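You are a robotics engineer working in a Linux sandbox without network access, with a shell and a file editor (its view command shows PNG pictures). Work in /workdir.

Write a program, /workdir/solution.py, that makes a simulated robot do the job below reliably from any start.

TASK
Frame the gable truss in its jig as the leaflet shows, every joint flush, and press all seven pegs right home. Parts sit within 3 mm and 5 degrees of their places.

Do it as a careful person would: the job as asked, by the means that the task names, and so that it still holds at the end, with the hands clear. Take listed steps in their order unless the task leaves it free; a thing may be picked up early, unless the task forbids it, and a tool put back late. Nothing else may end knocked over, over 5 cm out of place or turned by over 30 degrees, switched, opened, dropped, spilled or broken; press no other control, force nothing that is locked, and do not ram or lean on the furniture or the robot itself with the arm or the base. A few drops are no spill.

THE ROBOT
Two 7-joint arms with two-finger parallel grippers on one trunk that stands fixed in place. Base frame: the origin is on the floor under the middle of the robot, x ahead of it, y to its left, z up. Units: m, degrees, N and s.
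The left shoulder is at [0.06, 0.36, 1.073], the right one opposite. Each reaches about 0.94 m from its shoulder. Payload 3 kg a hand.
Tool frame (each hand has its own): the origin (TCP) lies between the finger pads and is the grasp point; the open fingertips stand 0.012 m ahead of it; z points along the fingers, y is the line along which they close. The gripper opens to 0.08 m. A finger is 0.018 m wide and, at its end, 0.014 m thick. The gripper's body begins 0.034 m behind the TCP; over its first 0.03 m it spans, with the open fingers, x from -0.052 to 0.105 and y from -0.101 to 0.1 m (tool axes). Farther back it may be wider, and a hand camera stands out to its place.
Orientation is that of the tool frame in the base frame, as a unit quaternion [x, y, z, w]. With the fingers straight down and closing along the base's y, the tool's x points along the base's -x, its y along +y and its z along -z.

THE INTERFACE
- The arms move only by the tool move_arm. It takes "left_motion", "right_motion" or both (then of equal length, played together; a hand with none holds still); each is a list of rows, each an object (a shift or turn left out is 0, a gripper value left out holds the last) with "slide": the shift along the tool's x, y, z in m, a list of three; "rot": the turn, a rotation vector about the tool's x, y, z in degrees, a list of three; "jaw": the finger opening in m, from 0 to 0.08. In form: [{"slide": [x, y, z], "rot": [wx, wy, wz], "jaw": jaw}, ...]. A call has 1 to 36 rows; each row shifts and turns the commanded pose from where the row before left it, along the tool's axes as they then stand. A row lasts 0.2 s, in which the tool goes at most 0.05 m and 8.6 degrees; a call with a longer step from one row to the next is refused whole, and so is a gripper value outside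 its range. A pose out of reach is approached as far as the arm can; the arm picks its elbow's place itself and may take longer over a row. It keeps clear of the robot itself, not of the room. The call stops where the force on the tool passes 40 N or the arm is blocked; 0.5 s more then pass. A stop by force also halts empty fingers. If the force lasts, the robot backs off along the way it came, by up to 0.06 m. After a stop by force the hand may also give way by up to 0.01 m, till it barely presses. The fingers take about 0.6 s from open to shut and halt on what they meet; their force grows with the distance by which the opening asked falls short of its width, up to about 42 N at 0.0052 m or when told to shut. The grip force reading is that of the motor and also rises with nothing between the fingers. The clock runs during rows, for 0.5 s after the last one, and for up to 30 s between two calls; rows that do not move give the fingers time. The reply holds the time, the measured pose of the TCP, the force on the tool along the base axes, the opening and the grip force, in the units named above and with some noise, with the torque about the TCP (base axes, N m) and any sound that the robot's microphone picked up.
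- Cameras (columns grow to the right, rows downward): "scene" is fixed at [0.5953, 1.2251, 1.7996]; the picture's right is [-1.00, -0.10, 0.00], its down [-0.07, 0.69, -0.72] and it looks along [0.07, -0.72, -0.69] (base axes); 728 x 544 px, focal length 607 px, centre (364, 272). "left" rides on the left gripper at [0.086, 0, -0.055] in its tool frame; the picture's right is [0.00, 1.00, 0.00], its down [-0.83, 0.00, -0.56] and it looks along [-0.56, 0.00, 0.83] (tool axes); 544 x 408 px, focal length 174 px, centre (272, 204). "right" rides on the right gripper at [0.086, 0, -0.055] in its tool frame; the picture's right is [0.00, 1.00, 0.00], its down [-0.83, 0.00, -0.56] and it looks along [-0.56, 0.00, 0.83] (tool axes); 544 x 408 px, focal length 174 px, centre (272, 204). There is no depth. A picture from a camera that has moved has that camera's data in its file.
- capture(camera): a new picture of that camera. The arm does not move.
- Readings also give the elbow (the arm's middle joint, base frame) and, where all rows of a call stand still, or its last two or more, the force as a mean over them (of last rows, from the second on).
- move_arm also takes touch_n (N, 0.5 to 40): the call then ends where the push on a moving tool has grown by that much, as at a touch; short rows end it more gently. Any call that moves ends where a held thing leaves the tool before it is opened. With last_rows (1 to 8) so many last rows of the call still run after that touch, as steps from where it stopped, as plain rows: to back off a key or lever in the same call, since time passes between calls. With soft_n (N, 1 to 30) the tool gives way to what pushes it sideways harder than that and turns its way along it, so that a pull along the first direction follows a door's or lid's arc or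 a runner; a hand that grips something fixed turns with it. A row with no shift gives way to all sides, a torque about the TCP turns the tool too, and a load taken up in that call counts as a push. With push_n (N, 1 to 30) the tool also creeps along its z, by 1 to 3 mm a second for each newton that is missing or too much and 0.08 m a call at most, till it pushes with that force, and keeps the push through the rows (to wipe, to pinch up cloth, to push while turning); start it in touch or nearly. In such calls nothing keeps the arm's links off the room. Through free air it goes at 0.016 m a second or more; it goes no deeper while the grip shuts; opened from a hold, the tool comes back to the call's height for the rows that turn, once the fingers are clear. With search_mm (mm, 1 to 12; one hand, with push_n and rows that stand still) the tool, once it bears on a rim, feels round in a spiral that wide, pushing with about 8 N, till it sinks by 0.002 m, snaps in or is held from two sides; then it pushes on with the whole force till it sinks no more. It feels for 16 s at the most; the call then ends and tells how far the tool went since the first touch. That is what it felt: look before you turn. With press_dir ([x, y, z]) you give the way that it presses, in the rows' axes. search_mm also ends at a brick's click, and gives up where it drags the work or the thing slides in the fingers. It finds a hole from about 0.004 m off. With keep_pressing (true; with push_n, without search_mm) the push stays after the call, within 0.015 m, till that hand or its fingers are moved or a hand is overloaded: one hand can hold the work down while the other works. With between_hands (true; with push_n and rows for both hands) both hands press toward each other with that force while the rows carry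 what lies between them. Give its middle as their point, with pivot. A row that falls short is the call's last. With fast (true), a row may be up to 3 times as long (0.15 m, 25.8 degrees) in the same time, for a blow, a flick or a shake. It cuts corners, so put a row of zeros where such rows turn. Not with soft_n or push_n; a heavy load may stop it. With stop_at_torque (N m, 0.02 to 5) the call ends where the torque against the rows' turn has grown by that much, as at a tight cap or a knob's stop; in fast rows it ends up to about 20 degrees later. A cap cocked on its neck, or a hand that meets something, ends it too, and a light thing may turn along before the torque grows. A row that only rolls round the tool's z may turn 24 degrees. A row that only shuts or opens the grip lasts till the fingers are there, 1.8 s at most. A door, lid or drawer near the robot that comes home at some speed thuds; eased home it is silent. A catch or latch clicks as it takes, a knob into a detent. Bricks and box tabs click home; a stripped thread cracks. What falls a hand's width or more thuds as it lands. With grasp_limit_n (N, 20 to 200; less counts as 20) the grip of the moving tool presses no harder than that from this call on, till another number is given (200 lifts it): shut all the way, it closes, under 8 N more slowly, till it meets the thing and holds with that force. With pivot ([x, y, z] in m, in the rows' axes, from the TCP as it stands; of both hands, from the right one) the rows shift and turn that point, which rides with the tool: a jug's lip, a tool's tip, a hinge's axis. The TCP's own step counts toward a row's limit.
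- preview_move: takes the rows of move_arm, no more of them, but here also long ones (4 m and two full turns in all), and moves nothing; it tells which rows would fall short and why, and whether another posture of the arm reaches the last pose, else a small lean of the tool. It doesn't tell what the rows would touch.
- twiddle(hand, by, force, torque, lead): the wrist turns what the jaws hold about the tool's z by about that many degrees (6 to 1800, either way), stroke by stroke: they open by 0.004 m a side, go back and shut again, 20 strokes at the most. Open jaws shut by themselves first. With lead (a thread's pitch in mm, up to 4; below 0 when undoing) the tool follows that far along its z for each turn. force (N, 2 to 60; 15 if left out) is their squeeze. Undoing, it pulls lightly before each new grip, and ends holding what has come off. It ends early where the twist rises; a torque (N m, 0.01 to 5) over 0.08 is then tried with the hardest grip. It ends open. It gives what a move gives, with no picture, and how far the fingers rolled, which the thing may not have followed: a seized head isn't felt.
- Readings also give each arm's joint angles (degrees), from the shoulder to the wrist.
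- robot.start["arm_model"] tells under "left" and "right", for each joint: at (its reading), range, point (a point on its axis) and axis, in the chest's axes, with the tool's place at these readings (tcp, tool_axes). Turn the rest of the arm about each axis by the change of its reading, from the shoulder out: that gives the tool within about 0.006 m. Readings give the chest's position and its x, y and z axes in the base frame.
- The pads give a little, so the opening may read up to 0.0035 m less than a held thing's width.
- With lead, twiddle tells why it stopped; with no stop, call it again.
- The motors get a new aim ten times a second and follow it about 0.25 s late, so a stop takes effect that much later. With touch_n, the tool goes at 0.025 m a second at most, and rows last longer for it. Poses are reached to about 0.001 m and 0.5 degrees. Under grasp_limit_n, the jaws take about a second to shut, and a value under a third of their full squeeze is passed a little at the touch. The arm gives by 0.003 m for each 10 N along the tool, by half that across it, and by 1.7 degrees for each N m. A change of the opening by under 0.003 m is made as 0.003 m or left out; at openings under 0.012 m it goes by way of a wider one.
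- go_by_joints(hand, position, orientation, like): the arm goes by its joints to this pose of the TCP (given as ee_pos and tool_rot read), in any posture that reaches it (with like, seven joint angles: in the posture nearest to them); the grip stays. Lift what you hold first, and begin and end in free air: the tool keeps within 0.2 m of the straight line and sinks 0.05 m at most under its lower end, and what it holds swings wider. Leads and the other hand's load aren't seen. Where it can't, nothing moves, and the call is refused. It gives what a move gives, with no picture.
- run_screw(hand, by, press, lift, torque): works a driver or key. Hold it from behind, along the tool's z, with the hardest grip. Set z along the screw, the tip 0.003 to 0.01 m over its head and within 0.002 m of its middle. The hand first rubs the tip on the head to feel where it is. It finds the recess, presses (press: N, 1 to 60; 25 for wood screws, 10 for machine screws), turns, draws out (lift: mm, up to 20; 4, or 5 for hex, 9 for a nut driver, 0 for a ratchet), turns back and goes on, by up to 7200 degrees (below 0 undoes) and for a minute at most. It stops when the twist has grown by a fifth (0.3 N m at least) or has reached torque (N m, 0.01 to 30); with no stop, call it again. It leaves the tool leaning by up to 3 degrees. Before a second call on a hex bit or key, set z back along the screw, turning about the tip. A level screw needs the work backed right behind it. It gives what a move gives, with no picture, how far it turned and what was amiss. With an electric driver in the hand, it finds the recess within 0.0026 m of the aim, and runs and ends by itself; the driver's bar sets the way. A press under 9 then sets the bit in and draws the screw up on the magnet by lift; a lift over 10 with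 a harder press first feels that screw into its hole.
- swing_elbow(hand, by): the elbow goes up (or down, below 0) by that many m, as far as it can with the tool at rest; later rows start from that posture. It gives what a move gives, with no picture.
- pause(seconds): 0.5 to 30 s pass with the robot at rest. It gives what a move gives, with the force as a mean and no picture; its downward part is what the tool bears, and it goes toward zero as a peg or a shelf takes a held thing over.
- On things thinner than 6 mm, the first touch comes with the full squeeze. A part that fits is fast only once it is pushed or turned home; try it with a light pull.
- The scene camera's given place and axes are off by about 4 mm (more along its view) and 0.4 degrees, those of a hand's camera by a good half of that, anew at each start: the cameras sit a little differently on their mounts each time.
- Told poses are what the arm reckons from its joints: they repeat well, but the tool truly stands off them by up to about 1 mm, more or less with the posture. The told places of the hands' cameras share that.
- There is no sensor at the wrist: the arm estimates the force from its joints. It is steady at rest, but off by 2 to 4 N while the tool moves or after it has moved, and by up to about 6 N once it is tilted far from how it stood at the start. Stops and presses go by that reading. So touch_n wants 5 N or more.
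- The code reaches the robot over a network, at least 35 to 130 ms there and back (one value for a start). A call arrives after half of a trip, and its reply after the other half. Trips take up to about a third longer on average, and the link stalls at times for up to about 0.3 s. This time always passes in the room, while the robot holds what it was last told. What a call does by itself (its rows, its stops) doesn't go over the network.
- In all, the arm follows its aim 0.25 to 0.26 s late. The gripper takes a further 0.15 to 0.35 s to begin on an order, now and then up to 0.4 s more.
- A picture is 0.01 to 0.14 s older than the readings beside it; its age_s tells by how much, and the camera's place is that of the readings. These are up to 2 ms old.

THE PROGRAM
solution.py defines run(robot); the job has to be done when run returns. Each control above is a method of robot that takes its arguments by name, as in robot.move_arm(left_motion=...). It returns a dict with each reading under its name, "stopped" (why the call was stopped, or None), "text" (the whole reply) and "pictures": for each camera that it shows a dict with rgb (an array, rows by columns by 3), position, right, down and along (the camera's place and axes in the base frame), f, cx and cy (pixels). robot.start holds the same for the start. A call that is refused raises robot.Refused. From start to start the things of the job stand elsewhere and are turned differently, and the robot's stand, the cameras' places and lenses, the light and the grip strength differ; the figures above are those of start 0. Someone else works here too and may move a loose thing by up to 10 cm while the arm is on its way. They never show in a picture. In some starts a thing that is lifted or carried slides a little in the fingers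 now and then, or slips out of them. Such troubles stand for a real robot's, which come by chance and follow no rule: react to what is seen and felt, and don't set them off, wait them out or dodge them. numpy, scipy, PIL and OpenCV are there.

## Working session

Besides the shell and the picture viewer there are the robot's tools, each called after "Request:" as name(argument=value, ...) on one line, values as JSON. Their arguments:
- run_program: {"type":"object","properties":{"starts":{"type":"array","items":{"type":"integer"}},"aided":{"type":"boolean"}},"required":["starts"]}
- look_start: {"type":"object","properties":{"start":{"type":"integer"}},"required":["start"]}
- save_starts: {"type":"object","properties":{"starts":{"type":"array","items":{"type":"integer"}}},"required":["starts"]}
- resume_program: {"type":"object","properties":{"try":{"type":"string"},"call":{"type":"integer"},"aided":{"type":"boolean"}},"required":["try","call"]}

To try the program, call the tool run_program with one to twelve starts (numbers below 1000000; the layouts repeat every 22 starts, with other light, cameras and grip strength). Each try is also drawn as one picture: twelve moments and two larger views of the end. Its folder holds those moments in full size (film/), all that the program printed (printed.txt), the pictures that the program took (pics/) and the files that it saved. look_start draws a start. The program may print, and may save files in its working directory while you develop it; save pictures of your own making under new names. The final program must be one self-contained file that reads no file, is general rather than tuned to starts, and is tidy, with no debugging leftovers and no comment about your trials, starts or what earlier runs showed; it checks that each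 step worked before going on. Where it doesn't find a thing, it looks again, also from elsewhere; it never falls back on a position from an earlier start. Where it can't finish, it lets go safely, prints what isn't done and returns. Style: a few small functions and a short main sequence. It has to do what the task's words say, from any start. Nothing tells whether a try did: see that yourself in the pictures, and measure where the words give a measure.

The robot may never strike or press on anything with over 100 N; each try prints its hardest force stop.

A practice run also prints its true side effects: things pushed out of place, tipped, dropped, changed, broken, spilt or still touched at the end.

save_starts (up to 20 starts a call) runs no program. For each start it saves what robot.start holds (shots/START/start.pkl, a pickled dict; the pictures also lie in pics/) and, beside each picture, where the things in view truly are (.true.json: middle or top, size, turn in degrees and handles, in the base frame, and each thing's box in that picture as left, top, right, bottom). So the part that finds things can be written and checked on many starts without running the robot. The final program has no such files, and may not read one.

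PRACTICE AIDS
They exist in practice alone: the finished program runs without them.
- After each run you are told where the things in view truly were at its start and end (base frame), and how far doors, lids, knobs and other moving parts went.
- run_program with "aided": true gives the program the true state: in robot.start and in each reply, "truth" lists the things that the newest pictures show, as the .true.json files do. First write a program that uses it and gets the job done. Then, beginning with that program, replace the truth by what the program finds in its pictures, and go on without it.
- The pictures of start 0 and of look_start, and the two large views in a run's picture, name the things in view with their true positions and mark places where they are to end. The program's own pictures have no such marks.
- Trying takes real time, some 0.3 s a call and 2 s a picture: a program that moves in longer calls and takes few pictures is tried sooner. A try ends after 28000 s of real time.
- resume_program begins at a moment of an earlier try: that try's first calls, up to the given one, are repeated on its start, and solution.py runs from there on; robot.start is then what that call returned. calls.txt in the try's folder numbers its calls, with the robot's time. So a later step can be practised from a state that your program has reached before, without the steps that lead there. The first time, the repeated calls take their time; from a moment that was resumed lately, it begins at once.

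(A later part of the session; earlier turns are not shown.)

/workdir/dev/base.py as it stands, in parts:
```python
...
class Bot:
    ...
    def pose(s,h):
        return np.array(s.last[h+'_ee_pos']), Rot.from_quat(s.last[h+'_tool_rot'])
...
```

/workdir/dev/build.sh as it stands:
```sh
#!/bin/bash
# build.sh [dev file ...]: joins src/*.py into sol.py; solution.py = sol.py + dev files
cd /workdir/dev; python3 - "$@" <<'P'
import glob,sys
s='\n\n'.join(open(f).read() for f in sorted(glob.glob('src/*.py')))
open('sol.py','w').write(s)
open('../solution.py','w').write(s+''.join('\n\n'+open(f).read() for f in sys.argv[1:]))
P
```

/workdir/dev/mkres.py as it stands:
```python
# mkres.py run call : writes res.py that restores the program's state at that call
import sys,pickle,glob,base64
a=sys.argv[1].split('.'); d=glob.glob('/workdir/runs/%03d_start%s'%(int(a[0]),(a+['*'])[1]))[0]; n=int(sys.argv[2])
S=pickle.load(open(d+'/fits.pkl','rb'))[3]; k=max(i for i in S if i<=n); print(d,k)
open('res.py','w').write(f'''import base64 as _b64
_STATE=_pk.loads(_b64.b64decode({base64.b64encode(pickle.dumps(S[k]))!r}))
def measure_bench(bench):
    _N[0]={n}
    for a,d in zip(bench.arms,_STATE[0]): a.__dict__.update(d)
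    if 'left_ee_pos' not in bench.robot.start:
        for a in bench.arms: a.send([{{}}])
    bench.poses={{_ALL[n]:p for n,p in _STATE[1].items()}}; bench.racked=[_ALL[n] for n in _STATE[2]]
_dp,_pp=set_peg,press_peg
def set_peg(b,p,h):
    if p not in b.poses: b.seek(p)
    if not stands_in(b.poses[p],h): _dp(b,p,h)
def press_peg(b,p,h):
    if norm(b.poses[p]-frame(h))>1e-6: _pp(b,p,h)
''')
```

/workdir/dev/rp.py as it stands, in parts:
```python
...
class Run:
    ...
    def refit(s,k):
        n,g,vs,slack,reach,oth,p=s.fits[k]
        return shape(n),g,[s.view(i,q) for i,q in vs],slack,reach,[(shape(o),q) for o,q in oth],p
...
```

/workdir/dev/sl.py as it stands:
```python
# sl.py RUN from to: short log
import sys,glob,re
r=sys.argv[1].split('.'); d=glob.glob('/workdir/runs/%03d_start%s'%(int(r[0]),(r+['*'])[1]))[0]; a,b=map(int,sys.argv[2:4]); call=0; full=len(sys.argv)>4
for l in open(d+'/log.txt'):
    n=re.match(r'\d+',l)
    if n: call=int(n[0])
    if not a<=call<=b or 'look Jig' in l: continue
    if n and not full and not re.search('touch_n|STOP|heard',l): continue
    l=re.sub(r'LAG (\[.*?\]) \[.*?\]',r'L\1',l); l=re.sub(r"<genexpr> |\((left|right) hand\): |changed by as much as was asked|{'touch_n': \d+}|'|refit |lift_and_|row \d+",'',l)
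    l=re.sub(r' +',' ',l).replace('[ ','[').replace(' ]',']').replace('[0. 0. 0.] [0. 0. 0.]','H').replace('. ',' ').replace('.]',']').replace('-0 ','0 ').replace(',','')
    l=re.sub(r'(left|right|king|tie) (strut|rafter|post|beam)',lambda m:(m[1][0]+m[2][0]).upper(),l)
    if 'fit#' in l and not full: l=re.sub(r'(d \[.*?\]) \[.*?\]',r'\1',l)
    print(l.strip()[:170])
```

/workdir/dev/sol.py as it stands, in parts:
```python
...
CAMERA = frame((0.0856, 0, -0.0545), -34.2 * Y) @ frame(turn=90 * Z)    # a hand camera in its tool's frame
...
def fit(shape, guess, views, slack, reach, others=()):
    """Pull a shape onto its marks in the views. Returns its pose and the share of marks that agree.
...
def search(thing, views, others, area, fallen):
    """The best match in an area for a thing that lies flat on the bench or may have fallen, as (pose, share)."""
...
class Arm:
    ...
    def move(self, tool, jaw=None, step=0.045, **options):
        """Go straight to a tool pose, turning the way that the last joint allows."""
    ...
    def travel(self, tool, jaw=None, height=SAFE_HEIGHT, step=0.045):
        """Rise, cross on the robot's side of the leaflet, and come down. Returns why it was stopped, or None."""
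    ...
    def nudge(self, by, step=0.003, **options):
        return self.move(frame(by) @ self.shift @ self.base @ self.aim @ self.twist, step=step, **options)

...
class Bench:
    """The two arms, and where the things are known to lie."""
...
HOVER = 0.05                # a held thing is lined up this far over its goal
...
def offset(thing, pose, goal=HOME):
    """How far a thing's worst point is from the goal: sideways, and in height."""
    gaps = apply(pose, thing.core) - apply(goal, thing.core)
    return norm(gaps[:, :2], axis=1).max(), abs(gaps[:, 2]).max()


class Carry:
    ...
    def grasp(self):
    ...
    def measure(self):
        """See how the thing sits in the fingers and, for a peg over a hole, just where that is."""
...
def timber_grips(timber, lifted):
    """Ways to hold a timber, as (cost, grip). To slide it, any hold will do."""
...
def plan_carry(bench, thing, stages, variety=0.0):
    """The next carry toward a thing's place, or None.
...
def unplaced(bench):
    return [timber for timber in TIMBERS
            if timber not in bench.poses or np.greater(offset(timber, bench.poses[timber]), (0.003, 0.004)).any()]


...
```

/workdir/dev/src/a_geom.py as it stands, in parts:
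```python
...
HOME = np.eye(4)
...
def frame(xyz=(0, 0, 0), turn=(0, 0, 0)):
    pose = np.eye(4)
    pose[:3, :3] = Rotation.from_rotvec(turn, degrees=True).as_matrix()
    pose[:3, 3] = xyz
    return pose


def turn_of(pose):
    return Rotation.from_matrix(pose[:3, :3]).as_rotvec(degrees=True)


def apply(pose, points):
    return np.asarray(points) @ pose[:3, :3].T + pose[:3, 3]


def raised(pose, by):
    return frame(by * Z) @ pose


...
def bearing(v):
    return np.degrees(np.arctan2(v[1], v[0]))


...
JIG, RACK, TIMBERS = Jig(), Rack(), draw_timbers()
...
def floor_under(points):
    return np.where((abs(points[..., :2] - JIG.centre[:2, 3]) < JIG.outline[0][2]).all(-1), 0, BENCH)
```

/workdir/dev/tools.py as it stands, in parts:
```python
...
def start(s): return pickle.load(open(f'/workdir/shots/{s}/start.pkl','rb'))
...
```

```bash
cd /workdir/dev; cat > t21.py <<'E'
# rafter in hand: yaw and sideways place in the tool frame, view correction, and where the others appear
from rp import *
import sys,re
np.set_printoptions(precision=2)
for n in sys.argv[1:]:
    r=Run(n); log=open(r.dir+'/log.txt').read().split('\n'); last=None
    for k,f in enumerate(r.fits):
        if f[0]=='Jig': last=f
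        if 'rafter' in f[0] and f[3][2]==.05:
            sh,g,vs,slack,reach,oth,p=r.refit(k); v=vs[0]
            if offset(sh,p)[0]>.01 or p[2,3]<.02: continue
            nxt=[l for l in log if l.startswith('%d '%(v.id+2)) and 'touch_n' in l]
            tool=v.pose@inv(CAMERA@r.arms['right' in r.files[v.id]][1]); G=inv(p@sh.centre)@tool
            ac=np.cross(Z,sh.axis); apex=sh.peg_holes[0]; foot=sh.peg_holes[2]
            e=lambda P,x:(apply(P,x)-x)@ac*1000
            kp,s=fit(TIMBERS[1],HOME,vs,(1,1,.05,.01,.01,.3),3,[o for o in oth if o[0] is not TIMBERS[1]]+[(sh,p)])
            print(n,v.id,sh.name[0],'lean %3d'%np.degrees(np.arcsin(G[2,0])),'gyaw %5.2f gy %5.2f'%(np.degrees(G[0,1]),G[1,3]*1000),'corr %5.2f %5.2f'%(turn_of(last[6])[2],e(last[6],apex)),'yaw %5.2f apex %5.2f foot %5.2f'%(turn_of(p)[2],e(p,apex),e(p,foot)),'KP %5.2f (%.2f) known %5.2f'%(e(kp,apex),s,e(dict(oth)[TIMBERS[1]],apex)),re.search(r'([\d.]+) *\] w',nxt[0])[1] if nxt else '')
E
python3 t21.py 17.10 17.5 17.12 17.0 17.1 17.9 17.11 17.18
```

```text
17.10 148 l lean   1 gyaw -0.59 gy  0.60 corr  0.02  0.15 yaw -0.79 apex -2.70 foot  1.50 KP -0.36 (0.93) known -0.11 
17.10 150 l lean   1 gyaw -0.63 gy  0.65 corr  0.02  0.09 yaw  0.18 apex  1.29 foot  0.35 KP -0.32 (0.95) known -0.11 39.
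17.10 154 l lean   5 gyaw -0.51 gy  0.56 corr  0.00  0.01 yaw  0.35 apex  1.56 foot -0.38 KP  0.00 (0.95) known -0.11 
17.10 156 l lean   5 gyaw -0.53 gy  0.59 corr  0.00  0.00 yaw -0.19 apex -0.36 foot  0.64 KP -0.09 (0.94) known -0.11 38.4
17.10 160 l lean   8 gyaw -0.53 gy  0.52 corr  0.00  0.00 yaw  0.04 apex  0.95 foot  0.64 KP  0.25 (0.92) known -0.11 
17.10 162 l lean   8 gyaw -0.21 gy  0.48 corr  0.00  0.00 yaw  0.45 apex  1.28 foot -1.09 KP  0.41 (0.93) known -0.11 46.6
17.10 166 l lean   8 gyaw -0.25 gy  0.45 corr  0.00  0.00 yaw  0.10 apex  0.07 foot -0.50 KP  0.25 (0.92) known -0.11 41.6
17.10 170 l lean  11 gyaw -0.12 gy  0.32 corr  0.00  0.00 yaw  0.29 apex  1.92 foot  0.27 KP  0.28 (0.93) known -0.11 
17.10 172 l lean  11 gyaw -0.11 gy  0.31 corr  0.00  0.00 yaw  0.02 apex  1.44 foot  1.33 KP  0.64 (0.93) known -0.11 38.2
17.10 176 l lean  13 gyaw -0.07 gy  0.30 corr  0.00  0.00 yaw -0.11 apex  1.38 foot  1.90 KP  0.51 (0.95) known -0.11 
17.10 178 l lean  13 gyaw -0.06 gy  0.25 corr  0.00  0.00 yaw -0.04 apex -0.92 foot -0.72 KP  0.65 (0.92) known -0.11 28.2
17.10 206 r lean  -5 gyaw  0.29 gy -0.54 corr  0.00  0.00 yaw  0.74 apex -0.49 foot  3.49 KP -0.46 (1.00) known -0.45 28.6
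17.5 165 l lean   0 gyaw -0.36 gy  0.25 corr  0.03  0.23 yaw -0.32 apex -0.80 foot  0.94 KP  0.30 (0.97) known  0.37 45.6
17.5 169 l lean   0 gyaw -0.20 gy  0.19 corr  0.03  0.18 yaw -0.16 apex -0.44 foot  0.41 KP  0.21 (0.99) known  0.37 44.7
17.5 173 l lean   0 gyaw -0.22 gy  0.18 corr  0.03  0.22 yaw -0.22 apex -0.86 foot  0.32 KP  0.29 (0.99) known  0.37 46.8
17.5 177 l lean   1 gyaw -0.31 gy  0.22 corr  0.02  0.13 yaw -0.24 apex -1.24 foot  0.05 KP  0.25 (0.93) known  0.37 44.7
17.5 181 l lean   0 gyaw -0.20 gy  0.20 corr -0.01 -0.02 yaw -0.09 apex -0.53 foot -0.07 KP  0.91 (0.94) known  0.37 46.8
17.5 185 l lean   0 gyaw -0.29 gy  0.20 corr  0.04  0.28 yaw -0.21 apex  0.30 foot  1.43 KP  0.48 (0.97) known  0.37 46.7
17.5 208 l lean   0 gyaw -0.35 gy  0.26 corr  0.03  0.18 yaw -0.73 apex -2.31 foot  1.62 KP  0.39 (0.94) known  0.13 43.2
17.5 212 l lean   4 gyaw -0.36 gy  0.21 corr  0.02  0.15 yaw -0.16 apex -1.26 foot -0.41 KP  0.24 (0.97) known  0.13 
17.5 214 l lean   4 gyaw -0.31 gy  0.20 corr  0.00  0.00 yaw -0.10 apex -0.49 foot  0.04 KP  0.49 (0.96) known  0.13 46.7
17.5 218 l lean   6 gyaw -0.33 gy  0.20 corr  0.00  0.00 yaw -0.17 apex -1.37 foot -0.45 KP  0.61 (0.95) known  0.13 
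17.5 220 l lean   6 gyaw -0.20 gy  0.18 corr  0.00  0.00 yaw  0.02 apex  0.25 foot  0.17 KP  0.55 (0.91) known  0.13 46.7
17.5 224 l lean   6 gyaw -0.40 gy  0.23 corr  0.00  0.00 yaw -0.19 apex -0.76 foot  0.29 KP  1.09 (0.91) known  0.13 27.6
17.5 292 r lean  -1 gyaw -0.35 gy  0.27 corr  0.00  0.00 yaw -0.69 apex  0.63 foot -3.09 KP -0.97 (0.95) known -0.27 26.8
17.12 147 l lean   1 gyaw -0.25 gy  0.34 corr  0.01  0.03 yaw -0.26 apex -1.34 foot  0.07 KP  0.30 (0.93) known  1.92 38.7
17.12 151 l lean   4 gyaw -0.38 gy  0.42 corr -0.00 -0.01 yaw  0.12 apex -0.11 foot -0.76 KP  0.32 (0.95) known  1.92 
17.12 153 l lean   4 gyaw -0.29 gy  0.47 corr  0.00 -0.07 yaw  0.21 apex  0.59 foot -0.53 KP  0.49 (0.95) known  1.92 38.8
17.12 157 l lean   7 gyaw -0.50 gy  0.45 corr -0.00 -0.09 yaw -0.12 apex -0.32 foot  0.29 KP  0.51 (0.94) known  1.92 
17.12 159 l lean   6 gyaw -0.23 gy  0.45 corr  0.00 -0.07 yaw  0.20 apex  0.21 foot -0.84 KP  0.35 (0.93) known  1.92 47.7
17.12 163 l lean   7 gyaw -0.19 gy  0.40 corr  0.00 -0.07 yaw  0.25 apex  0.40 foot -0.94 KP  0.65 (0.92) known  1.92 41.7
17.12 167 l lean  10 gyaw -0.16 gy  0.34 corr  0.00 -0.07 yaw  0.21 apex  0.26 foot -0.94 KP  0.53 (0.94) known  1.92 
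17.12 169 l lean  10 gyaw -0.15 gy  0.33 corr  0.00  0.00 yaw -0.24 apex -0.32 foot  0.95 KP  0.38 (0.93) known  1.92 46.3
17.12 173 l lean  11 gyaw -0.15 gy  0.34 corr  0.00  0.00 yaw  0.27 apex  2.27 foot  0.84 KP  0.78 (0.95) known  1.92 40.7
17.12 197 r lean  -5 gyaw  0.08 gy -0.06 corr  0.00  0.00 yaw  0.14 apex -1.05 foot -0.30 KP -0.44 (1.00) known -0.23 33.5
17.12 256 l lean   0 gyaw  0.09 gy  0.01 corr  0.08  0.36 yaw -0.10 apex -1.01 foot -0.47 KP  1.25 (0.79) known -0.61 26.1
17.12 315 r lean   0 gyaw -0.07 gy  0.13 corr  0.00  0.00 yaw  0.03 apex  0.18 foot  0.35 KP -2.16 (0.87) known -0.66 44.4
17.12 319 r lean   1 gyaw -0.05 gy  0.14 corr  0.00  0.00 yaw  0.19 apex  0.46 foot  1.48 KP -1.34 (0.95) known -0.66 
17.12 321 r lean   1 gyaw -0.03 gy  0.13 corr  0.00  0.00 yaw  0.14 apex -0.21 foot  0.56 KP -1.84 (0.95) known -0.66 45.
17.12 325 r lean   1 gyaw -0.04 gy  0.15 corr  0.00  0.00 yaw  0.05 apex  0.20 foot  0.46 KP -1.89 (0.88) known -0.66 44.3
17.12 329 r lean   1 gyaw -0.05 gy  0.12 corr  0.00  0.00 yaw  0.03 apex  0.21 foot  0.37 KP -1.92 (0.93) known -0.66 44.5
17.12 333 r lean   1 gyaw -0.04 gy  0.15 corr  0.00  0.00 yaw  0.04 apex  0.64 foot  0.87 KP -1.63 (0.97) known -0.66 44.4
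17.12 337 r lean   1 gyaw -0.02 gy  0.11 corr  0.00  0.00 yaw  0.26 apex  1.28 foot  2.67 KP -1.96 (0.97) known -0.66 45.3
17.12 431 l lean   0 gyaw -0.04 gy  0.12 corr -0.00 -0.01 yaw -0.25 apex -1.21 foot  0.15 KP  0.44 (1.00) known -0.05 27.1
17.12 449 r lean   0 gyaw  0.06 gy -0.17 corr  0.00  0.00 yaw  0.16 apex  0.07 foot  0.95 KP -2.82 (0.97) known -0.09 46.1
17.12 453 r lean   1 gyaw  0.18 gy -0.18 corr  0.00  0.00 yaw  0.30 apex  0.52 foot  2.12 KP -2.73 (0.96) known -0.09 46.1
17.12 457 r lean   1 gyaw  0.21 gy -0.20 corr  0.00  0.00 yaw  0.25 apex -0.57 foot  0.74 KP -2.34 (0.94) known -0.09 46.1
17.12 461 r lean   1 gyaw  0.19 gy -0.19 corr  0.00  0.00 yaw  0.30 apex  0.44 foot  2.07 KP -2.29 (0.90) known -0.09 46.2
17.12 465 r lean   1 gyaw  0.20 gy -0.19 corr  0.00  0.00 yaw  0.05 apex  0.60 foot  0.87 KP -2.05 (0.94) known -0.09 46.
17.12 469 r lean   4 gyaw  0.14 gy -0.13 corr  0.00  0.00 yaw  0.12 apex  1.74 foot  2.39 KP -1.95 (0.92) known -0.09 
17.12 471 r lean   4 gyaw  0.20 gy -0.20 corr  0.00  0.00 yaw  0.10 apex -1.79 foot -1.25 KP -2.49 (0.91) known -0.09 46.4
17.12 531 r lean   0 gyaw  0.09 gy -0.07 corr -0.05  0.04 yaw  0.28 apex  0.37 foot  1.86 KP -2.29 (1.00) known -0.88 46.
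17.12 535 r lean   0 gyaw  0.09 gy -0.05 corr -0.05  0.04 yaw  0.28 apex  0.39 foot  1.88 KP -1.93 (1.00) known -0.88 45.9
17.12 539 r lean   0 gyaw  0.08 gy -0.04 corr -0.05  0.04 yaw  0.21 apex  0.49 foot  1.59 KP -1.69 (1.00) known -0.88 46.
17.12 543 r lean   0 gyaw  0.07 gy -0.03 corr -0.04  0.04 yaw  0.19 apex  0.37 foot  1.36 KP -2.12 (1.00) known -0.88 45.6
17.12 547 r lean   0 gyaw  0.07 gy -0.03 corr -0.03  0.02 yaw  0.17 apex  0.29 foot  1.22 KP -2.05 (1.00) known -0.88 45.9
17.12 551 r lean   0 gyaw  0.08 gy -0.04 corr -0.03  0.02 yaw  0.18 apex  1.14 foot  2.08 KP -2.18 (1.00) known -0.88 46.1
17.12 610 r lean  -2 gyaw -0.58 gy  0.58 corr  0.00  0.00 yaw -0.24 apex  0.74 foot -0.56 KP -2.34 (0.89) known -0.61 44.6
17.12 614 r lean   0 gyaw -0.04 gy  0.10 corr  0.00  0.00 yaw  0.33 apex -0.04 foot  1.71 KP -2.50 (0.92) known -0.61 44.1
17.12 618 r lean   0 gyaw -0.02 gy  0.08 corr  0.00  0.00 yaw  0.11 apex  0.51 foot  1.08 KP -2.08 (0.92) known -0.61 25.9
17.0 146 l lean  -5 gyaw -0.18 gy  0.68 corr -0.00 -0.04 yaw -0.40 apex -1.92 foot  0.20 KP  1.24 (1.00) known  0.30 28.
17.0 167 r lean  -6 gyaw -0.20 gy -0.68 corr  0.00  0.00 yaw  0.05 apex  0.60 foot  0.85 KP -0.60 (1.00) known  0.67 28.4
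17.1 142 l lean   0 gyaw -0.24 gy  0.28 corr -0.03 -0.22 yaw -0.15 apex -1.01 foot -0.21 KP  0.95 (0.94) known -0.35 28.1
17.1 162 r lean   0 gyaw -0.06 gy -0.42 corr  0.00 -0.03 yaw  0.02 apex  1.03 foot  1.15 KP -1.45 (0.95) known  1.81 27.1
17.9 169 l lean -12 gyaw  0.36 gy  0.64 corr -0.00 -0.00 yaw  0.36 apex  0.48 foot -1.45 KP  0.58 (1.00) known -0.24 28.2
17.9 209 r lean   1 gyaw  0.62 gy -0.46 corr -0.08  0.09 yaw  0.55 apex -0.41 foot  2.56 KP -3.05 (0.75) known  0.30 
17.9 211 r lean   1 gyaw  0.75 gy -0.56 corr -0.02  0.01 yaw  0.08 apex -0.22 foot  0.23 KP -1.01 (0.90) known  0.30 37.9
17.9 215 r lean   5 gyaw  0.75 gy -0.50 corr -0.00 -0.00 yaw  0.28 apex  0.11 foot  1.64 KP -1.05 (0.89) known  0.30 
17.9 217 r lean   5 gyaw  0.50 gy -0.47 corr  0.00  0.00 yaw -0.05 apex  0.07 foot -0.19 KP -1.55 (0.77) known  0.30 28.6
17.11 128 l lean  -5 gyaw -0.07 gy  0.21 corr  0.00  0.02 yaw  0.01 apex  0.49 foot  0.45 KP  1.13 (0.99) known  0.58 41.7
17.11 132 l lean  -2 gyaw  0.03 gy -0.05 corr -0.00  0.16 yaw  0.17 apex  0.34 foot -0.57 KP  1.28 (0.93) known  0.58 
17.11 134 l lean  -2 gyaw  0.06 gy -0.10 corr -0.00  0.00 yaw -0.24 apex -0.94 foot  0.33 KP  1.16 (1.00) known  0.58 46.5
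17.11 138 l lean  -2 gyaw  0.05 gy -0.08 corr -0.00 -0.02 yaw -0.23 apex -1.53 foot -0.28 KP  0.92 (0.99) known  0.58 28.1
17.11 166 r lean -11 gyaw  0.05 gy -0.35 corr  0.00  0.00 yaw  0.31 apex -0.65 foot  1.05 KP -0.73 (0.99) known  0.02 45.2
17.11 170 r lean  -9 gyaw -0.02 gy -0.22 corr  0.00  0.00 yaw -0.17 apex -0.11 foot -1.02 KP -1.36 (0.99) known  0.02 28.1
17.18 189 l lean   0 gyaw -0.16 gy  0.32 corr -0.01 -0.04 yaw -0.45 apex -1.11 foot  1.29 KP  0.60 (0.95) known -1.03 46.
17.18 193 l lean   0 gyaw -0.19 gy  0.35 corr -0.00 -0.02 yaw -0.10 apex -0.70 foot -0.15 KP  0.47 (0.95) known -1.03 27.3
17.18 217 r lean  -5 gyaw -0.01 gy -0.34 corr  0.00  0.00 yaw  0.31 apex  0.41 foot  2.08 KP  0.66 (0.00) known -1.21 33.8
```

```bash
cd /workdir/dev; python3 - <<'E'
from tools import start
s=start(3)
for k in ('left_ee_pos','left_tool_rot','left_joint angles','left_moment'): print(k,s[k])
p=s['pictures']['left']; print({k:v for k,v in p.items() if k!='rgb'})
print(s.keys())
E
python3 sl.py 17.12 436 456; python3 sl.py 17.5 150 170
```

```text
left_ee_pos [0.5244, 0.1816, 1.0683]
left_tool_rot [-0.001, 1.0, -0.002, -0.002]
left_joint angles [15.8, -8.3, 4.9, 128.5, 1.1, 59.9, 20.3]
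left_moment [0.0, 0.0, 0.0]
{'position': array([0.4378, 0.1828, 1.1238]), 'right': array([-0.0023,  1.    , -0.0037]), 'down': array([0.8281, 0.004 , 0.5605]), 'along': array([ 0.5605, -0.0018, -0.8281]), 'f': 173.8, 'cx': 272.0, 'cy': 204.0, 'age_s': 0.022}
dict_keys(['stopped', 'text', 'time', 'left_ee_pos', 'left_tool_rot', 'left_wrist_force', 'left_moment', 'left_width', 'left_grasp_force', 'left_joint angles', 'left_elbow', 'right_ee_pos', 'right_tool_rot', 'right_wrist_force', 'right_moment', 'right_width', 'right_grasp_force', 'right_joint angles', 'right_elbow', 'chest position', 'chest axes', 'pictures', 'arm_model'])
fit#281 RR [439] 0.97 d [-0.6 0.6 0.5] at [-212.4 363.3 -13.3] [-0.11 -0.38 37.23]
441 l [-139.4 199.5 15.6] w54.1 F [1.2 -0.6 -0.3]
fit#283 RR [443] 0.94 d [-0.5 0 -0] at [-211.2 362.9 -12.4] [-0.01 -0.36 37.21]
fit#284 RR [443] 0.94 d [0.1 0 -0.5] at [-211.2 363.4 -12.9] [-0.34 -0.21 37.22]
fit#286 RR [449] 1.00 d [0.1 0.2 -0] at [-0.5 -0.1 50.4] [0.16 -0.52 0.16]
fit#287 RR [449] 0.94 d [0.8 0 -0.7] at [0.1 0.4 49.7] [-0.27 -0.19 0.03]
451 l [72.2 -165.1 46.1] w38.0 F [0.4 -2.0 0.0] STOP
fit#289 RR [453] 1.00 d [0 0 -0] at [-1.2 0.3 49.1] [0.15 -0.25 0.3]
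fit#290 RR [453] 0.94 d [0.7 -0.1 -0.7] at [-0.6 0.8 48.5] [-0.2 0.03 0.19]
455 l [72.7 -164 46.1] w38.0 F [-0.4 -1.9 -0.6] STOP
fit#292 RR [457] 1.00 d [0.1 0 -0] at [0 -0.1 49.7] [0.09 -0.07 0.25]
fit#293 RR [457] 0.94 d [0.7 -0.2 -0.7] at [0.5 0.3 49] [-0.3 0.25 0.1]
fit#75 LR [154] 1.00 d [0.8 -0.1 -0.7] at [51.2 251.8 -12.8] [-0.29 0.13 55.72]
156 l [124.1 415.5 15.7] w54.0 F [-0.5 2.6 -1.0]
fit#77 LR [158] 0.95 d [-1.3 -0.1 -0] at [50.9 251.3 -11.9] [-0.65 -0.2 55.59]
fit#78 LR [158] 1.00 d [-0.8 0 -0.8] at [51.5 251.4 -12.6] [-0.39 0.32 55.66]
fit#80 LR [165] 0.94 d [0.2 -0.2 -0] at [-0.6 1.2 49.7] [-0.67 -0.59 -0.32]
fit#81 LR [165] 0.94 d [0.7 0 -0.9] at [-0.1 1 48.8] [0.08 -0.02 0]
167 l [72.4 164.3 45.6] w38.0 F [-1.3 1.7 -2.4] STOP
fit#83 LR [169] 0.94 d [0.1 0.1 -0] at [-1 1.4 50.4] [-0.31 -0.22 -0.16]
fit#84 LR [169] 0.94 d [0.7 0.3 -0.8] at [-0.4 1.1 49.6] [0.17 0.16 0.02]
```

```bash
cd /workdir/dev; cat > ex4.py <<'E'
def _run(robot):
    np.set_printoptions(precision=2)
    b=Bench(robot); measure_bench(b); t=unplaced(b)[0]; print(t.name)
    c=plan_carry(b,t,[([HOME],timber_grips(t,True),True)]); arm=c.arm
    assert c.grasp()
    arm.move(raised(arm.tool,.025),step=.008); tool=c.grip
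    arm.travel(raised(tool,HOVER),height=.1,step=.025)
    R=t.centre[:3,:3]
    def err(goal):
        return np.r_[((arm.tool-goal)[:3,3]@R)[:2]*1000,turn_of(arm.tool@inv(goal))[2]]
    for da,dc in [(0,0),(0,0),(1,0),(-1,0),(2,0),(-2,0),(0,1),(0,-1),(1,1),(1,-1),(-1,1),(-1,-1),(3,0),(-3,0),(0,2),(0,-2),(2,1),(2,-1),(-2,1),(-2,-1),(0,0)]:
        for _ in range(3):
            arm.move(raised(tool,HOVER),step=.01); before=c.grip; c.measure(); tool=frame(R@[da/1000,dc/1000,0])@c.grip
            if max(offset(t, inv(c.grip), inv(before))) < 0.006: break
        entry=raised(tool,.025)
        arm.move(entry,step=.005); es=[err(entry)]
        for i in range(3):
            arm.move(entry@inv(arm.tool)@arm.shift@arm.base@arm.aim@arm.twist); es.append(err(entry))
        arm.nudge(-.006*Z); es.append(err(entry))
        arm.nudge(-.024*Z,touch_n=10)
        print(da,dc,'g %.1f'%((inv(t.centre)@c.grip)[0,3]*1000),es[0],es[1],es[3],es[4],round((arm.tool-tool)[2,3]*1000,1))
        arm.nudge(.03*Z,step=.006)
E
python3 mkres.py 17.12 436; ./build.sh dbg.py res.py ex4.py; python3 sl.py 17.12 432 439 f
```

```text
/workdir/runs/017_start12 436
432 l [62.7 176.2 72.9] w38.0 F [-0.3 -1.9 -2.5]
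433 l [63.1 176.3 27.1] w38.0 F [-1.4 -0.9 -0.4] STOP
434 l [63.5 175.5 27.2] w43.9 F [0.6 -1.2 -1.0]
435 l [62.8 175.7 104.3] w43.9 F [-0.4 -2.0 0.7]
fit#279 LR [436] 0.99 d [-0.1 -0.1 0.7] [0.08 -0.35 0.12] at [-0.1 0.3 -0.1] [0.09 -0.08 0.28]
>> plan_carry (RR left [0 0 0] lean 0 y+1 H True)
437 l [-139.2 199.9 95.7] w54.1 F [-1.1 -0.8 1.3]
438 l [-140.2 200.2 76] w54.1 F [0.7 -1.8 1.3]
fit#281 RR [439] 0.97 d [-0.6 0.6 0.5] [-0.02 0.08 0.01] at [-212.4 363.3 -13.3] [-0.11 -0.38 37.23]
```

Request:
resume_program(try="017_start12", call=436)

```text
start 12: the program ran to its end; ended at 1089 s after 208 calls; force stops 0; side effects: truss rafter r is still touched; picture: runs/018_start12/film.png
truly, at the start (base frame, m): tie beam middle [0.492, 0.312, 0.759], turned -93.0 degrees; king post middle [0.725, 0.897, 0.759], turned -10.0 degrees; left strut middle [0.482, 0.824, 0.759], turned -82.0 degrees; right strut middle [0.538, -0.197, 0.759], turned 60.0 degrees; left rafter middle [0.794, 0.784, 0.759], turned -4.0 degrees; right rafter middle [0.746, -0.072, 0.759], turned -1.0 degrees; oak peg middle [0.678, -0.182, 0.775], turned -76.0 degrees; oak peg middle [0.719, -0.171, 0.775], turned -76.0 degrees; oak peg middle [0.761, -0.161, 0.775], turned -76.0 degrees; oak peg middle [0.803, -0.15, 0.775], turned -76.0 degrees; oak peg middle [0.688, -0.222, 0.775], turned -76.0 degrees; oak peg middle [0.73, -0.212, 0.775], turned -76.0 degrees; oak peg middle [0.771, -0.201, 0.775], turned -76.0 degrees; peg block middle [0.745, -0.186, 0.754], turned -76.0 degrees; truss leaflet middle [1.019, 0.41, 0.873], turned -89.0 degrees
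truly, at the end (base frame, m): tie beam middle [0.644, 0.35, 0.771], turned -90.0 degrees; king post middle [0.731, 0.351, 0.771], turned 0.0 degrees; left strut middle [0.728, 0.409, 0.771], turned -127.0 degrees; right strut middle [0.727, 0.289, 0.771], turned -56.0 degrees; left rafter middle [0.716, 0.514, 0.771], turned -53.0 degrees; right rafter middle [0.716, 0.186, 0.819], turned -127.0 degrees; oak peg middle [0.678, -0.182, 0.775], turned -76.0 degrees; oak peg middle [0.719, -0.171, 0.775], turned -76.0 degrees; oak peg middle [0.761, -0.161, 0.775], turned -76.0 degrees; oak peg middle [0.803, -0.15, 0.775], turned -76.0 degrees; oak peg middle [0.688, -0.222, 0.775], turned -76.0 degrees; oak peg middle [0.73, -0.212, 0.775], turned -76.0 degrees; oak peg middle [0.771, -0.201, 0.775], turned -76.0 degrees; truss leaflet middle [1.019, 0.41, 0.873], turned -89.0 degrees; peg block middle [0.745, -0.186, 0.754], turned -76.0 degrees
right rafter
0 0 g -0.1 [-0.27 -0.62  0.2 ] [ 0.09  0.4  -0.16] [-0.11  0.    0.36] [-0.44  0.11  0.36] 17.5
0 0 g -0.1 [-0.35 -0.52  0.2 ] [-0.23  0.32 -0.16] [-0.19  0.1   0.36] [ 0.09 -0.09  0.2 ] 17.3
1 0 g -0.1 [-0.39  0.45  0.02] [0.76 0.07 0.02] [-0.06 -0.17  0.02] [-0.2  -0.3   0.02] 17.0
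-1 0 g -0.1 [-0.96 -0.72  0.03] [ 0.42 -0.06  0.03] [-0.18  0.24  0.04] [-0.3   0.25  0.14] 16.2
2 0 g -0.1 [0.15 0.24 0.03] [0.07 0.18 0.03] [-0.   -0.38 -0.08] [-0.29 -0.49  0.03] 16.9
-2 0 g -0.1 [0.32 0.37 0.03] [0.32 0.37 0.02] [-0.46  0.41  0.03] [-0.38  0.32  0.02] 17.2
0 1 g -0.1 [ 0.16 -0.12  0.13] [ 0.16 -0.12  0.13] [0.26 0.58 0.18] [-0.2   0.21  0.18] 14.0
0 -1 g -0.0 [-0.6  -0.34  0.06] [0.83 0.24 0.06] [-0.05  0.58  0.06] [-0.09  0.65  0.01] 16.9
1 1 g -0.1 [ 0.07 -0.24  0.07] [-0.18 -0.42  0.07] [0.47 0.56 0.16] [0.68 0.45 0.15] 15.8
1 -1 g -0.0 [0.04 0.39 0.09] [-0.16 -0.01  0.2 ] [0.28 0.57 0.19] [0.38 0.62 0.19] 17.0
-1 1 g 0.0 [-0.22 -0.08  0.14] [ 0.38  0.12 -0.1 ] [-0.12  0.12  0.04] [-0.42 -0.13  0.04] 16.5
-1 -1 g 0.1 [-0.63  0.47  0.21] [-0.07 -0.61 -0.2 ] [-0.09 -0.25  0.06] [0.01 0.3  0.06] 17.1
3 0 g -0.0 [ 0.42 -0.86  0.08] [-0.26  0.38  0.08] [ 0.06  0.12 -0.16] [-0.14  0.07 -0.27] 16.1
-3 0 g 0.0 [ 0.09 -0.73 -0.15] [0.47 0.43 0.21] [ 0.31  0.31 -0.15] [-0.09 -0.64 -0.31] 16.9
0 2 g -0.2 [-0.59 -0.12  0.54] [-0.59 -0.62  0.01] [ 0.27 -0.6   0.16] [ 0.48 -0.21  0.16] 16.9
0 -2 g -0.1 [-0.32 -0.04  0.16] [ 0.32 -0.06  0.23] [ 0.32 -0.06 -0.28] [ 0.1   0.25 -0.28] 16.4
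2 1 g -0.2 [-0.42  0.19 -0.1 ] [ 0.45 -0.15  0.12] [ 0.05  0.05 -0.27] [-0.19  0.22 -0.26] 15.2
2 -1 g 0.1 [0.49 0.05 0.  ] [-0.65 -0.43  0.24] [ 0.41 -0.01  0.08] [-0.34  0.16  0.07] 16.2
-2 1 g 0.1 [ 0.06 -0.12 -0.22] [ 0.04 -0.26  0.29] [-0.6   0.26 -0.  ] [-0.32  0.07 -0.51] 16.9
-2 -1 g 0.1 [-0.49  0.26 -0.05] [0.09 0.32 0.16] [ 0.01 -0.24  0.03] [-0.08  0.05  0.03] 17.0
0 0 g -0.1 [-0.42 -0.28  0.33] [ 0.62  0.   -0.27] [ 0.1  -0.14  0.15] [ 0.14 -0.01  0.15] 15.4
real s 595
```

```bash
cd /workdir/dev; python3 sl.py 17.12 100 640 | grep -E " RS |\(RS" | cut -c1-150; python3 sl.py 17.12 396 418 f
```

```text
>> plan_carry (RS left [0 0 0] lean -6 y+1 H True)
fit#57 RS [108] 0.99 d [0.6 0.1 -1.3] at [-190.8 -474.1 -12.9] [-0.85 -0.46 113.03]
fit#59 RS [112] 0.97 d [0.8 0 -0] at [-190.7 -474.8 -13.1] [-0.77 -0.28 113.04]
fit#60 RS [112] 0.98 d [0.9 0 -0.4] at [-190.7 -474.6 -13.4] [-0.43 -0.21 113.1]
fit#62 RS [118] 0.98 d [-0.3 0 -0] at [0.2 -0.4 50.2] [0.06 0.18 0.06]
fit#63 RS [118] 0.98 d [0.6 0.1 -0.7] at [0.7 -1.1 49.5] [-0.02 0.03 0.32]
fit#65 RS [123] 0.97 d [2 -0.2 -2.2] at [1.1 -2.1 -1.8] [-0.21 -0.16 0.32]
fit#113 RS [180 182 184] 0.91 d [-0.5 0 1.3] at [0.7 -1.7 -0.5] [-0.17 0.63 0.19]
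fit#131 RS [204 206 208] 0.95 d [-1.8 0.1 -0.5] at [-0.3 -0.2 -1] [2.04 -0.17 0.62]
fit#170 RS [263 265 267] 0.95 d [-0.2 0.1 -0.1] at [-0.4 0.1 -1.1] [3.3 0.45 0.44]
>> plan_carry (RS left [0 0 0] lean 0 y+1 H True)
fit#184 RS [288] 1.00 d [0.2 -0.3 1.3] at [-0.4 -0.4 0.2] [0.97 -0.47 -0.13]
fit#186 RS [292] 0.83 d [-1.5 0.5 -0] at [-1.1 1.4 1.2] [1.32 -0.14 -0.26]
fit#187 RS [292] 1.00 d [0.9 0.1 -1.4] at [0 -0.7 -0.2] [0.63 -0.59 0]
fit#189 RS [297] 0.85 d [-2.3 0.5 -0] at [-0.2 1.4 49.4] [0.31 0.3 -0.25]
fit#190 RS [297] 1.00 d [0.3 0 -1.6] at [1 -1 47.8] [-0.4 -0.09 0.01]
fit#192 RS [302] 0.99 d [0.9 0 -0.8] at [2 -0.7 -1] [0.22 -0.15 0.17]
fit#227 RS [344 346 348] 0.94 d [1.2 -1.8 0.9] at [1.3 -2.7 -0.1] [1.46 -0.62 -0.44]
>> plan_carry (RS left [0 0 0] lean 12 y+1 H True)
fit#261 RS [404] 0.99 d [-0.4 -0.5 -0.2] at [0.7 -2.7 -0.3] [1.06 -0.58 -1.05]
fit#263 RS [408] 0.94 d [2 0 0] at [2.4 -4.6 -0.7] [0.66 -0.73 -0.88]
fit#264 RS [408] 0.94 d [0.4 0.3 0.6] at [1.7 -3.1 -0.1] [0.71 -0.69 -0.95]
fit#266 RS [413] 0.69 d [0 0 0] at [1.6 -1.3 50.1] [-0.78 0.06 0.24]
fit#267 RS [413] 0.94 d [-1.6 0.2 0.8] at [0.8 0.1 50.9] [-1.03 -0.3 0.35]
fit#269 RS [418] 1.00 d [1.4 -0.4 -0.2] at [1.5 -1.9 -0.4] [0.13 0.02 0.14]
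fit#314 RS [478 480 482] 0.93 d [1.6 -0.6 0.2] at [2 -3.5 -0.2] [1.12 -0.23 -0.03]
>> plan_carry (RS left [0 0 0] lean 0 y+1 H True)
fit#328 RS [503] 1.00 d [0.4 -0.1 -0.3] at [2.1 -3.9 -0.5] [0.43 -0.36 -0.04]
fit#330 RS [507] 0.94 d [0.2 0.1 0] at [2.2 -4.6 -0.6] [0.03 -0.15 -0.07]
fit#331 RS [507] 0.94 d [0.2 0.1 0] at [2.2 -4.6 -0.6] [0.03 -0.16 -0.07]
fit#333 RS [513] 1.00 d [-0.1 0.1 0] at [-0.1 -0.9 49.9] [-0.15 0.13 0.1]
fit#334 RS [513] 1.00 d [-0.2 0.1 0.1] at [-0.2 -0.8 50] [-0.16 0.13 0.09]
fit#336 RS [518] 0.99 d [-0.3 -0.2 0] at [0.8 -1.6 -0.6] [0.09 0.01 -0.08]
fit#368 RS [558 560 562] 0.97 d [-0.7 -2.7 -0.3] at [-1.8 -2.7 -0.8] [2.3 -0.32 -1.84]
>> plan_carry (RS left [0 0 0] lean 0 y+1 H True)
fit#382 RS [583] 1.00 d [0.2 -0.5 0.6] at [-2.1 -3.1 -0.2] [0.8 -0.53 -2.67]
fit#384 RS [587] 1.00 d [0 0.2 -0] at [-1.5 -2.7 -0.2] [0.57 -0.31 -2.21]
fit#385 RS [587] 0.94 d [0.7 0 -0.4] at [-1.2 -3.4 -0.6] [0.39 -0.47 -2.14]
fit#387 RS [592] 1.00 d [0.1 0.1 -0] at [-0.6 0.1 50.2] [-0.43 0.46 0.36]
fit#388 RS [592] 1.00 d [0.7 0.1 -0.4] at [-0.2 -0.4 49.8] [-0.45 0.45 0.41]
fit#390 RS [597] 1.00 d [0.2 -0.5 -0.2] at [0.5 -0.8 -0.6] [0.25 0.01 0.33]
fit#413 RS [625 627 629] 0.81 d [-1.6 -0.5 0.1] at [-0.9 0.2 -0.5] [0.93 0.91 0.54]
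397 l [-140.3 199.8 61.2] w38.0 F [-0.7 -1.1 -1.9]
398 l [-139.8 199.3 15.3] w38.0 F [-0.3 -0.7 0.3] STOP
399 l [-140 199.4 15.3] w43.9 F [0.3 -0.5 0.2]
400 l [-140 200.2 105.2] w43.9 F [0.5 -0.6 0.3]
fit#259 RR [401] 0.89 d [0.3 0 -1.1] [-0.09 -0.29 0.34] at [-211.8 363.9 -13.8] [-0.03 -0.39 37.21]
>> plan_carry (RS left [0 0 0] lean 12 y+1 H True)
402 l [91.3 -67.5 95.8] w48.1 F [-0.3 -1.0 -0.1]
403 l [91.3 -67.8 75.2] w48.1 F [-0.7 -0.3 2.1]
fit#261 RS [404] 0.99 d [-0.4 -0.5 -0.2] [-0.27 -0.31 -0.61] at [0.7 -2.7 -0.3] [1.06 -0.58 -1.05]
405 l [91 -67.5 55] w48.1 F [-1.8 -1.6 -0.2]
406 l [91 -68 27.3] w48.1 F [-0.5 -1.4 2.4]
407 l [91 -68 27.4] w32.0 F [-0.8 -1.3 2.3]
fit#263 RS [408] 0.94 d [2 0 0] [0.13 -0.5 0.34] at [2.4 -4.6 -0.7] [0.66 -0.73 -0.88]
fit#264 RS [408] 0.94 d [0.4 0.3 0.6] [0.13 -0.43 0.28] at [1.7 -3.1 -0.1] [0.71 -0.69 -0.95]
409 l [91.4 -68.1 52] w32.0 F [-1.1 -0.5 -1.3]
410 l [91.3 -68.3 92.2] w32.0 F [0.4 -0.9 -0.9]
411 l [90.4 -64.9 77.8] w32.0 F [-0.6 -2.0 -0.2]
412 l [90.4 -64.9 77.9] w32.0 F [-0.5 -2.0 -0.2]
fit#266 RS [413] 0.69 d [0 0 0] [-0.05 -0.39 0.12] at [1.6 -1.3 50.1] [-0.78 0.06 0.24]
fit#267 RS [413] 0.94 d [-1.6 0.2 0.8] [0.08 -0.81 0.23] at [0.8 0.1 50.9] [-1.03 -0.3 0.35]
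414 l [91 -66.7 71.5] w32.0 F [0.1 -1.4 0.4]
415 l [91.8 -66.9 27] w32.0 F [-5.5 -1.8 10.6] L[1 -0.5 4.8]
416 l [91.7 -66.8 27] w38.0 F [-1.8 -2.4 1.6]
417 l [90.8 -66 100.5] w38.0 F [0.0 -1.3 -0.3]
fit#269 RS [418] 1.00 d [1.4 -0.4 -0.2] [0.12 0.45 -0.14] at [1.5 -1.9 -0.4] [0.13 0.02 0.14]
>> plan_carry (LR left [-15 0 -0] lean 0 y+1 H True)
```

```bash
cd /workdir/dev; cat > t22.py <<'E'
# along error of placings: by source
from rp import *
import sys,re
vec=lambda l:np.array(re.search(r'\[(.*?)\]',l)[1].split(),float)/1000
for n in sys.argv[2:]:
    r=Run(n); log={int(l.split()[0]):l for l in open(r.dir+'/log.txt') if l[0].isdigit()}
    for k,f in enumerate(r.fits):
        if sys.argv[1] not in f[0]: continue
        if f[3][:3]==(6,6,1.5): pre=k; ms=[]
        if f[3][4]==5: ms.append(k)
        if f[3][:3]==(2,2,5):
            sh,g,vs,slack,reach,oth,p=r.refit(k)
            if offset(sh,p)[0]>.008 or offset(sh,p)[1]>.008: continue
            fl=lambda P:frame((P@sh.centre)[:3,3]*[1,1,0]+Z*(floor_under((P@sh.centre)[:3,3])+sh.centre[2,3]),bearing((P@sh.centre)[:3,0])*Z)@inv(sh.centre)
            q,s=fit(sh,fl(g),vs,(2,2,.02,.02,.02,1),reach,oth)
            _,g0,v0,sl0,r0,o0,p0=r.refit(pre); q0,_=fit(sh,fl(g0),v0,(6,6,.02,.02,.02,3),r0,o0)
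            t0=vec(log[v0[0].id+3]); t1=vec(log[vs[0].id-2])
            al=lambda P,t:apply(inv(P@sh.centre),t)[0]*1000
            print(n,sh.name[0],'desc',len(ms)//2-1,'grip: pre %.1f (flat %.1f) post %.1f (flat %.1f)'%(al(p0,t0),al(q0,t0),al(p,t1),al(q,t1)),'z %.1f %.1f'%((p0-q0)[2]@sh.centre[:,3]*1000,(p-q)[2]@sh.centre[:,3]*1000),'| tool %.1f | end %.1f'%(al(HOME,t1),al(HOME,(q@sh.centre)[:3,3])),'LAG' in log[vs[0].id-3])
E
python3 t22.py strut 17.0 17.1 17.5 17.9 17.10 17.11 17.12 17.18;  python3 t22.py tie 17.0 17.1 17.5 17.9 17.10 17.11 17.12 17.18; python3 t22.py king 17.0 17.1 17.5 17.9 17.10 17.11 17.12 17.18
```

```text
17.0 l desc 1 grip: pre -0.3 (flat -0.0) post -0.9 (flat -0.5) z -1.2 -0.6 | tool 1.0 | end 1.5 True
17.0 r desc 1 grip: pre 0.1 (flat 0.1) post -0.1 (flat 0.6) z -0.2 -1.1 | tool 0.6 | end 0.1 False
17.1 l desc 1 grip: pre -0.1 (flat -0.1) post -0.7 (flat -0.2) z -0.1 -0.7 | tool -1.1 | end -0.8 False
17.1 r desc 1 grip: pre -0.2 (flat 0.1) post 0.1 (flat 0.4) z -0.7 -0.4 | tool 1.6 | end 1.2 False
17.5 l desc 1 grip: pre -0.3 (flat -0.1) post -0.8 (flat -0.2) z -0.6 -0.8 | tool 1.0 | end 1.2 False
17.5 r desc 1 grip: pre -0.0 (flat 0.3) post 0.5 (flat 1.0) z -1.1 -0.7 | tool 0.0 | end -1.0 False
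17.9 l desc 1 grip: pre 0.0 (flat 0.1) post -1.4 (flat -0.2) z -0.4 -1.9 | tool -1.5 | end -1.3 True
17.9 r desc 3 grip: pre 0.3 (flat 0.5) post 0.2 (flat 0.8) z -0.8 -1.1 | tool 1.0 | end 0.1 True
17.10 l desc 1 grip: pre 0.4 (flat -0.2) post -0.7 (flat -0.8) z -1.4 -0.3 | tool 0.1 | end 0.9 False
17.10 r desc 1 grip: pre -0.1 (flat 0.1) post -0.2 (flat 0.1) z -0.6 -0.5 | tool 0.4 | end 0.3 True
17.11 l desc 1 grip: pre 0.1 (flat 0.0) post -1.1 (flat 0.0) z 0.3 -1.7 | tool -0.1 | end -0.2 False
17.11 r desc 1 grip: pre 0.1 (flat 0.3) post -0.6 (flat 0.4) z -0.6 -2.2 | tool 1.3 | end 0.9 False
17.12 l desc 1 grip: pre -0.3 (flat -0.1) post -0.8 (flat -0.3) z -0.6 -0.8 | tool 0.3 | end 0.6 True
17.12 r desc 1 grip: pre -1.1 (flat -0.8) post -1.6 (flat -0.6) z -0.8 -1.8 | tool 0.7 | end 1.4 False
17.12 l desc 1 grip: pre -1.0 (flat -1.1) post -1.6 (flat -0.9) z -0.1 -1.1 | tool 0.5 | end 1.4 True
17.12 r desc 1 grip: pre -0.2 (flat -0.5) post -1.4 (flat -0.8) z 0.2 -1.0 | tool 0.4 | end 1.2 True
17.12 l desc 1 grip: pre -0.3 (flat -0.4) post -1.3 (flat -0.5) z -0.1 -1.3 | tool -0.3 | end 0.2 True
17.12 r desc 1 grip: pre 0.5 (flat 0.5) post 0.1 (flat 0.4) z -0.3 -0.4 | tool 2.5 | end 2.1 True
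17.12 r desc 1 grip: pre 0.6 (flat 0.9) post 0.4 (flat 0.7) z -0.5 -0.6 | tool 2.1 | end 1.4 True
17.12 r desc 1 grip: pre 0.2 (flat 0.3) post -0.3 (flat 0.0) z -0.2 -0.6 | tool 0.5 | end 0.5 True
17.18 l desc 3 grip: pre 0.5 (flat 0.7) post 0.1 (flat 0.8) z -0.4 -1.1 | tool -0.9 | end -1.7 False
17.18 r desc 1 grip: pre 0.5 (flat 0.7) post 0.4 (flat 1.0) z -0.5 -1.0 | tool 0.1 | end -0.9 False
17.0 t desc 1 grip: pre -0.1 (flat -0.8) post -0.3 (flat -0.2) z -1.3 0.2 | tool 0.5 | end 0.7 False
17.1 t desc 1 grip: pre 0.1 (flat -0.7) post -1.1 (flat -1.0) z -1.4 0.4 | tool -0.0 | end 1.0 False
17.5 t desc 1 grip: pre 0.8 (flat -0.1) post 0.0 (flat 0.1) z -1.7 0.3 | tool 0.9 | end 0.8 False
17.9 t desc 1 grip: pre -0.1 (flat -0.5) post 0.0 (flat -0.1) z -0.7 0.1 | tool 0.3 | end 0.4 False
17.10 t desc 1 grip: pre 0.1 (flat -0.8) post -0.3 (flat -0.4) z -1.7 0.1 | tool 0.0 | end 0.4 False
17.11 t desc 1 grip: pre 0.5 (flat 0.1) post 0.2 (flat 0.2) z -1.0 0.3 | tool 0.6 | end 0.4 False
17.12 t desc 1 grip: pre 0.2 (flat -0.3) post -0.4 (flat -0.4) z -1.0 0.2 | tool 0.4 | end 0.8 False
17.18 t desc 1 grip: pre 0.2 (flat 0.4) post -0.5 (flat -0.4) z -0.6 -0.3 | tool -0.9 | end -0.5 False
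17.0 k desc 1 grip: pre 0.1 (flat -0.1) post 0.4 (flat 0.3) z -1.4 -0.3 | tool 1.1 | end 0.8 False
17.1 k desc 1 grip: pre -0.1 (flat -0.1) post 0.3 (flat 0.4) z -0.2 -0.3 | tool 0.1 | end -0.3 False
17.5 k desc 1 grip: pre 0.0 (flat 0.1) post 0.4 (flat 0.4) z -0.8 -0.5 | tool 0.7 | end 0.3 True
17.9 k desc 1 grip: pre 0.7 (flat 0.6) post 0.7 (flat 0.8) z -0.1 -0.8 | tool 0.7 | end -0.1 False
17.10 k desc 1 grip: pre -0.0 (flat 0.1) post 0.3 (flat 0.4) z -1.3 -0.3 | tool 0.5 | end 0.1 True
17.11 k desc 1 grip: pre -0.2 (flat -0.2) post -0.3 (flat -0.4) z -0.1 -0.3 | tool 0.6 | end 1.0 False
17.12 k desc 2 grip: pre -0.3 (flat -1.1) post -0.4 (flat -0.2) z -4.0 -0.6 | tool 0.8 | end 1.0 False
17.18 k desc 2 grip: pre 0.1 (flat -0.7) post -0.1 (flat -0.1) z -5.3 -0.3 | tool 0.9 | end 1.0 False
```

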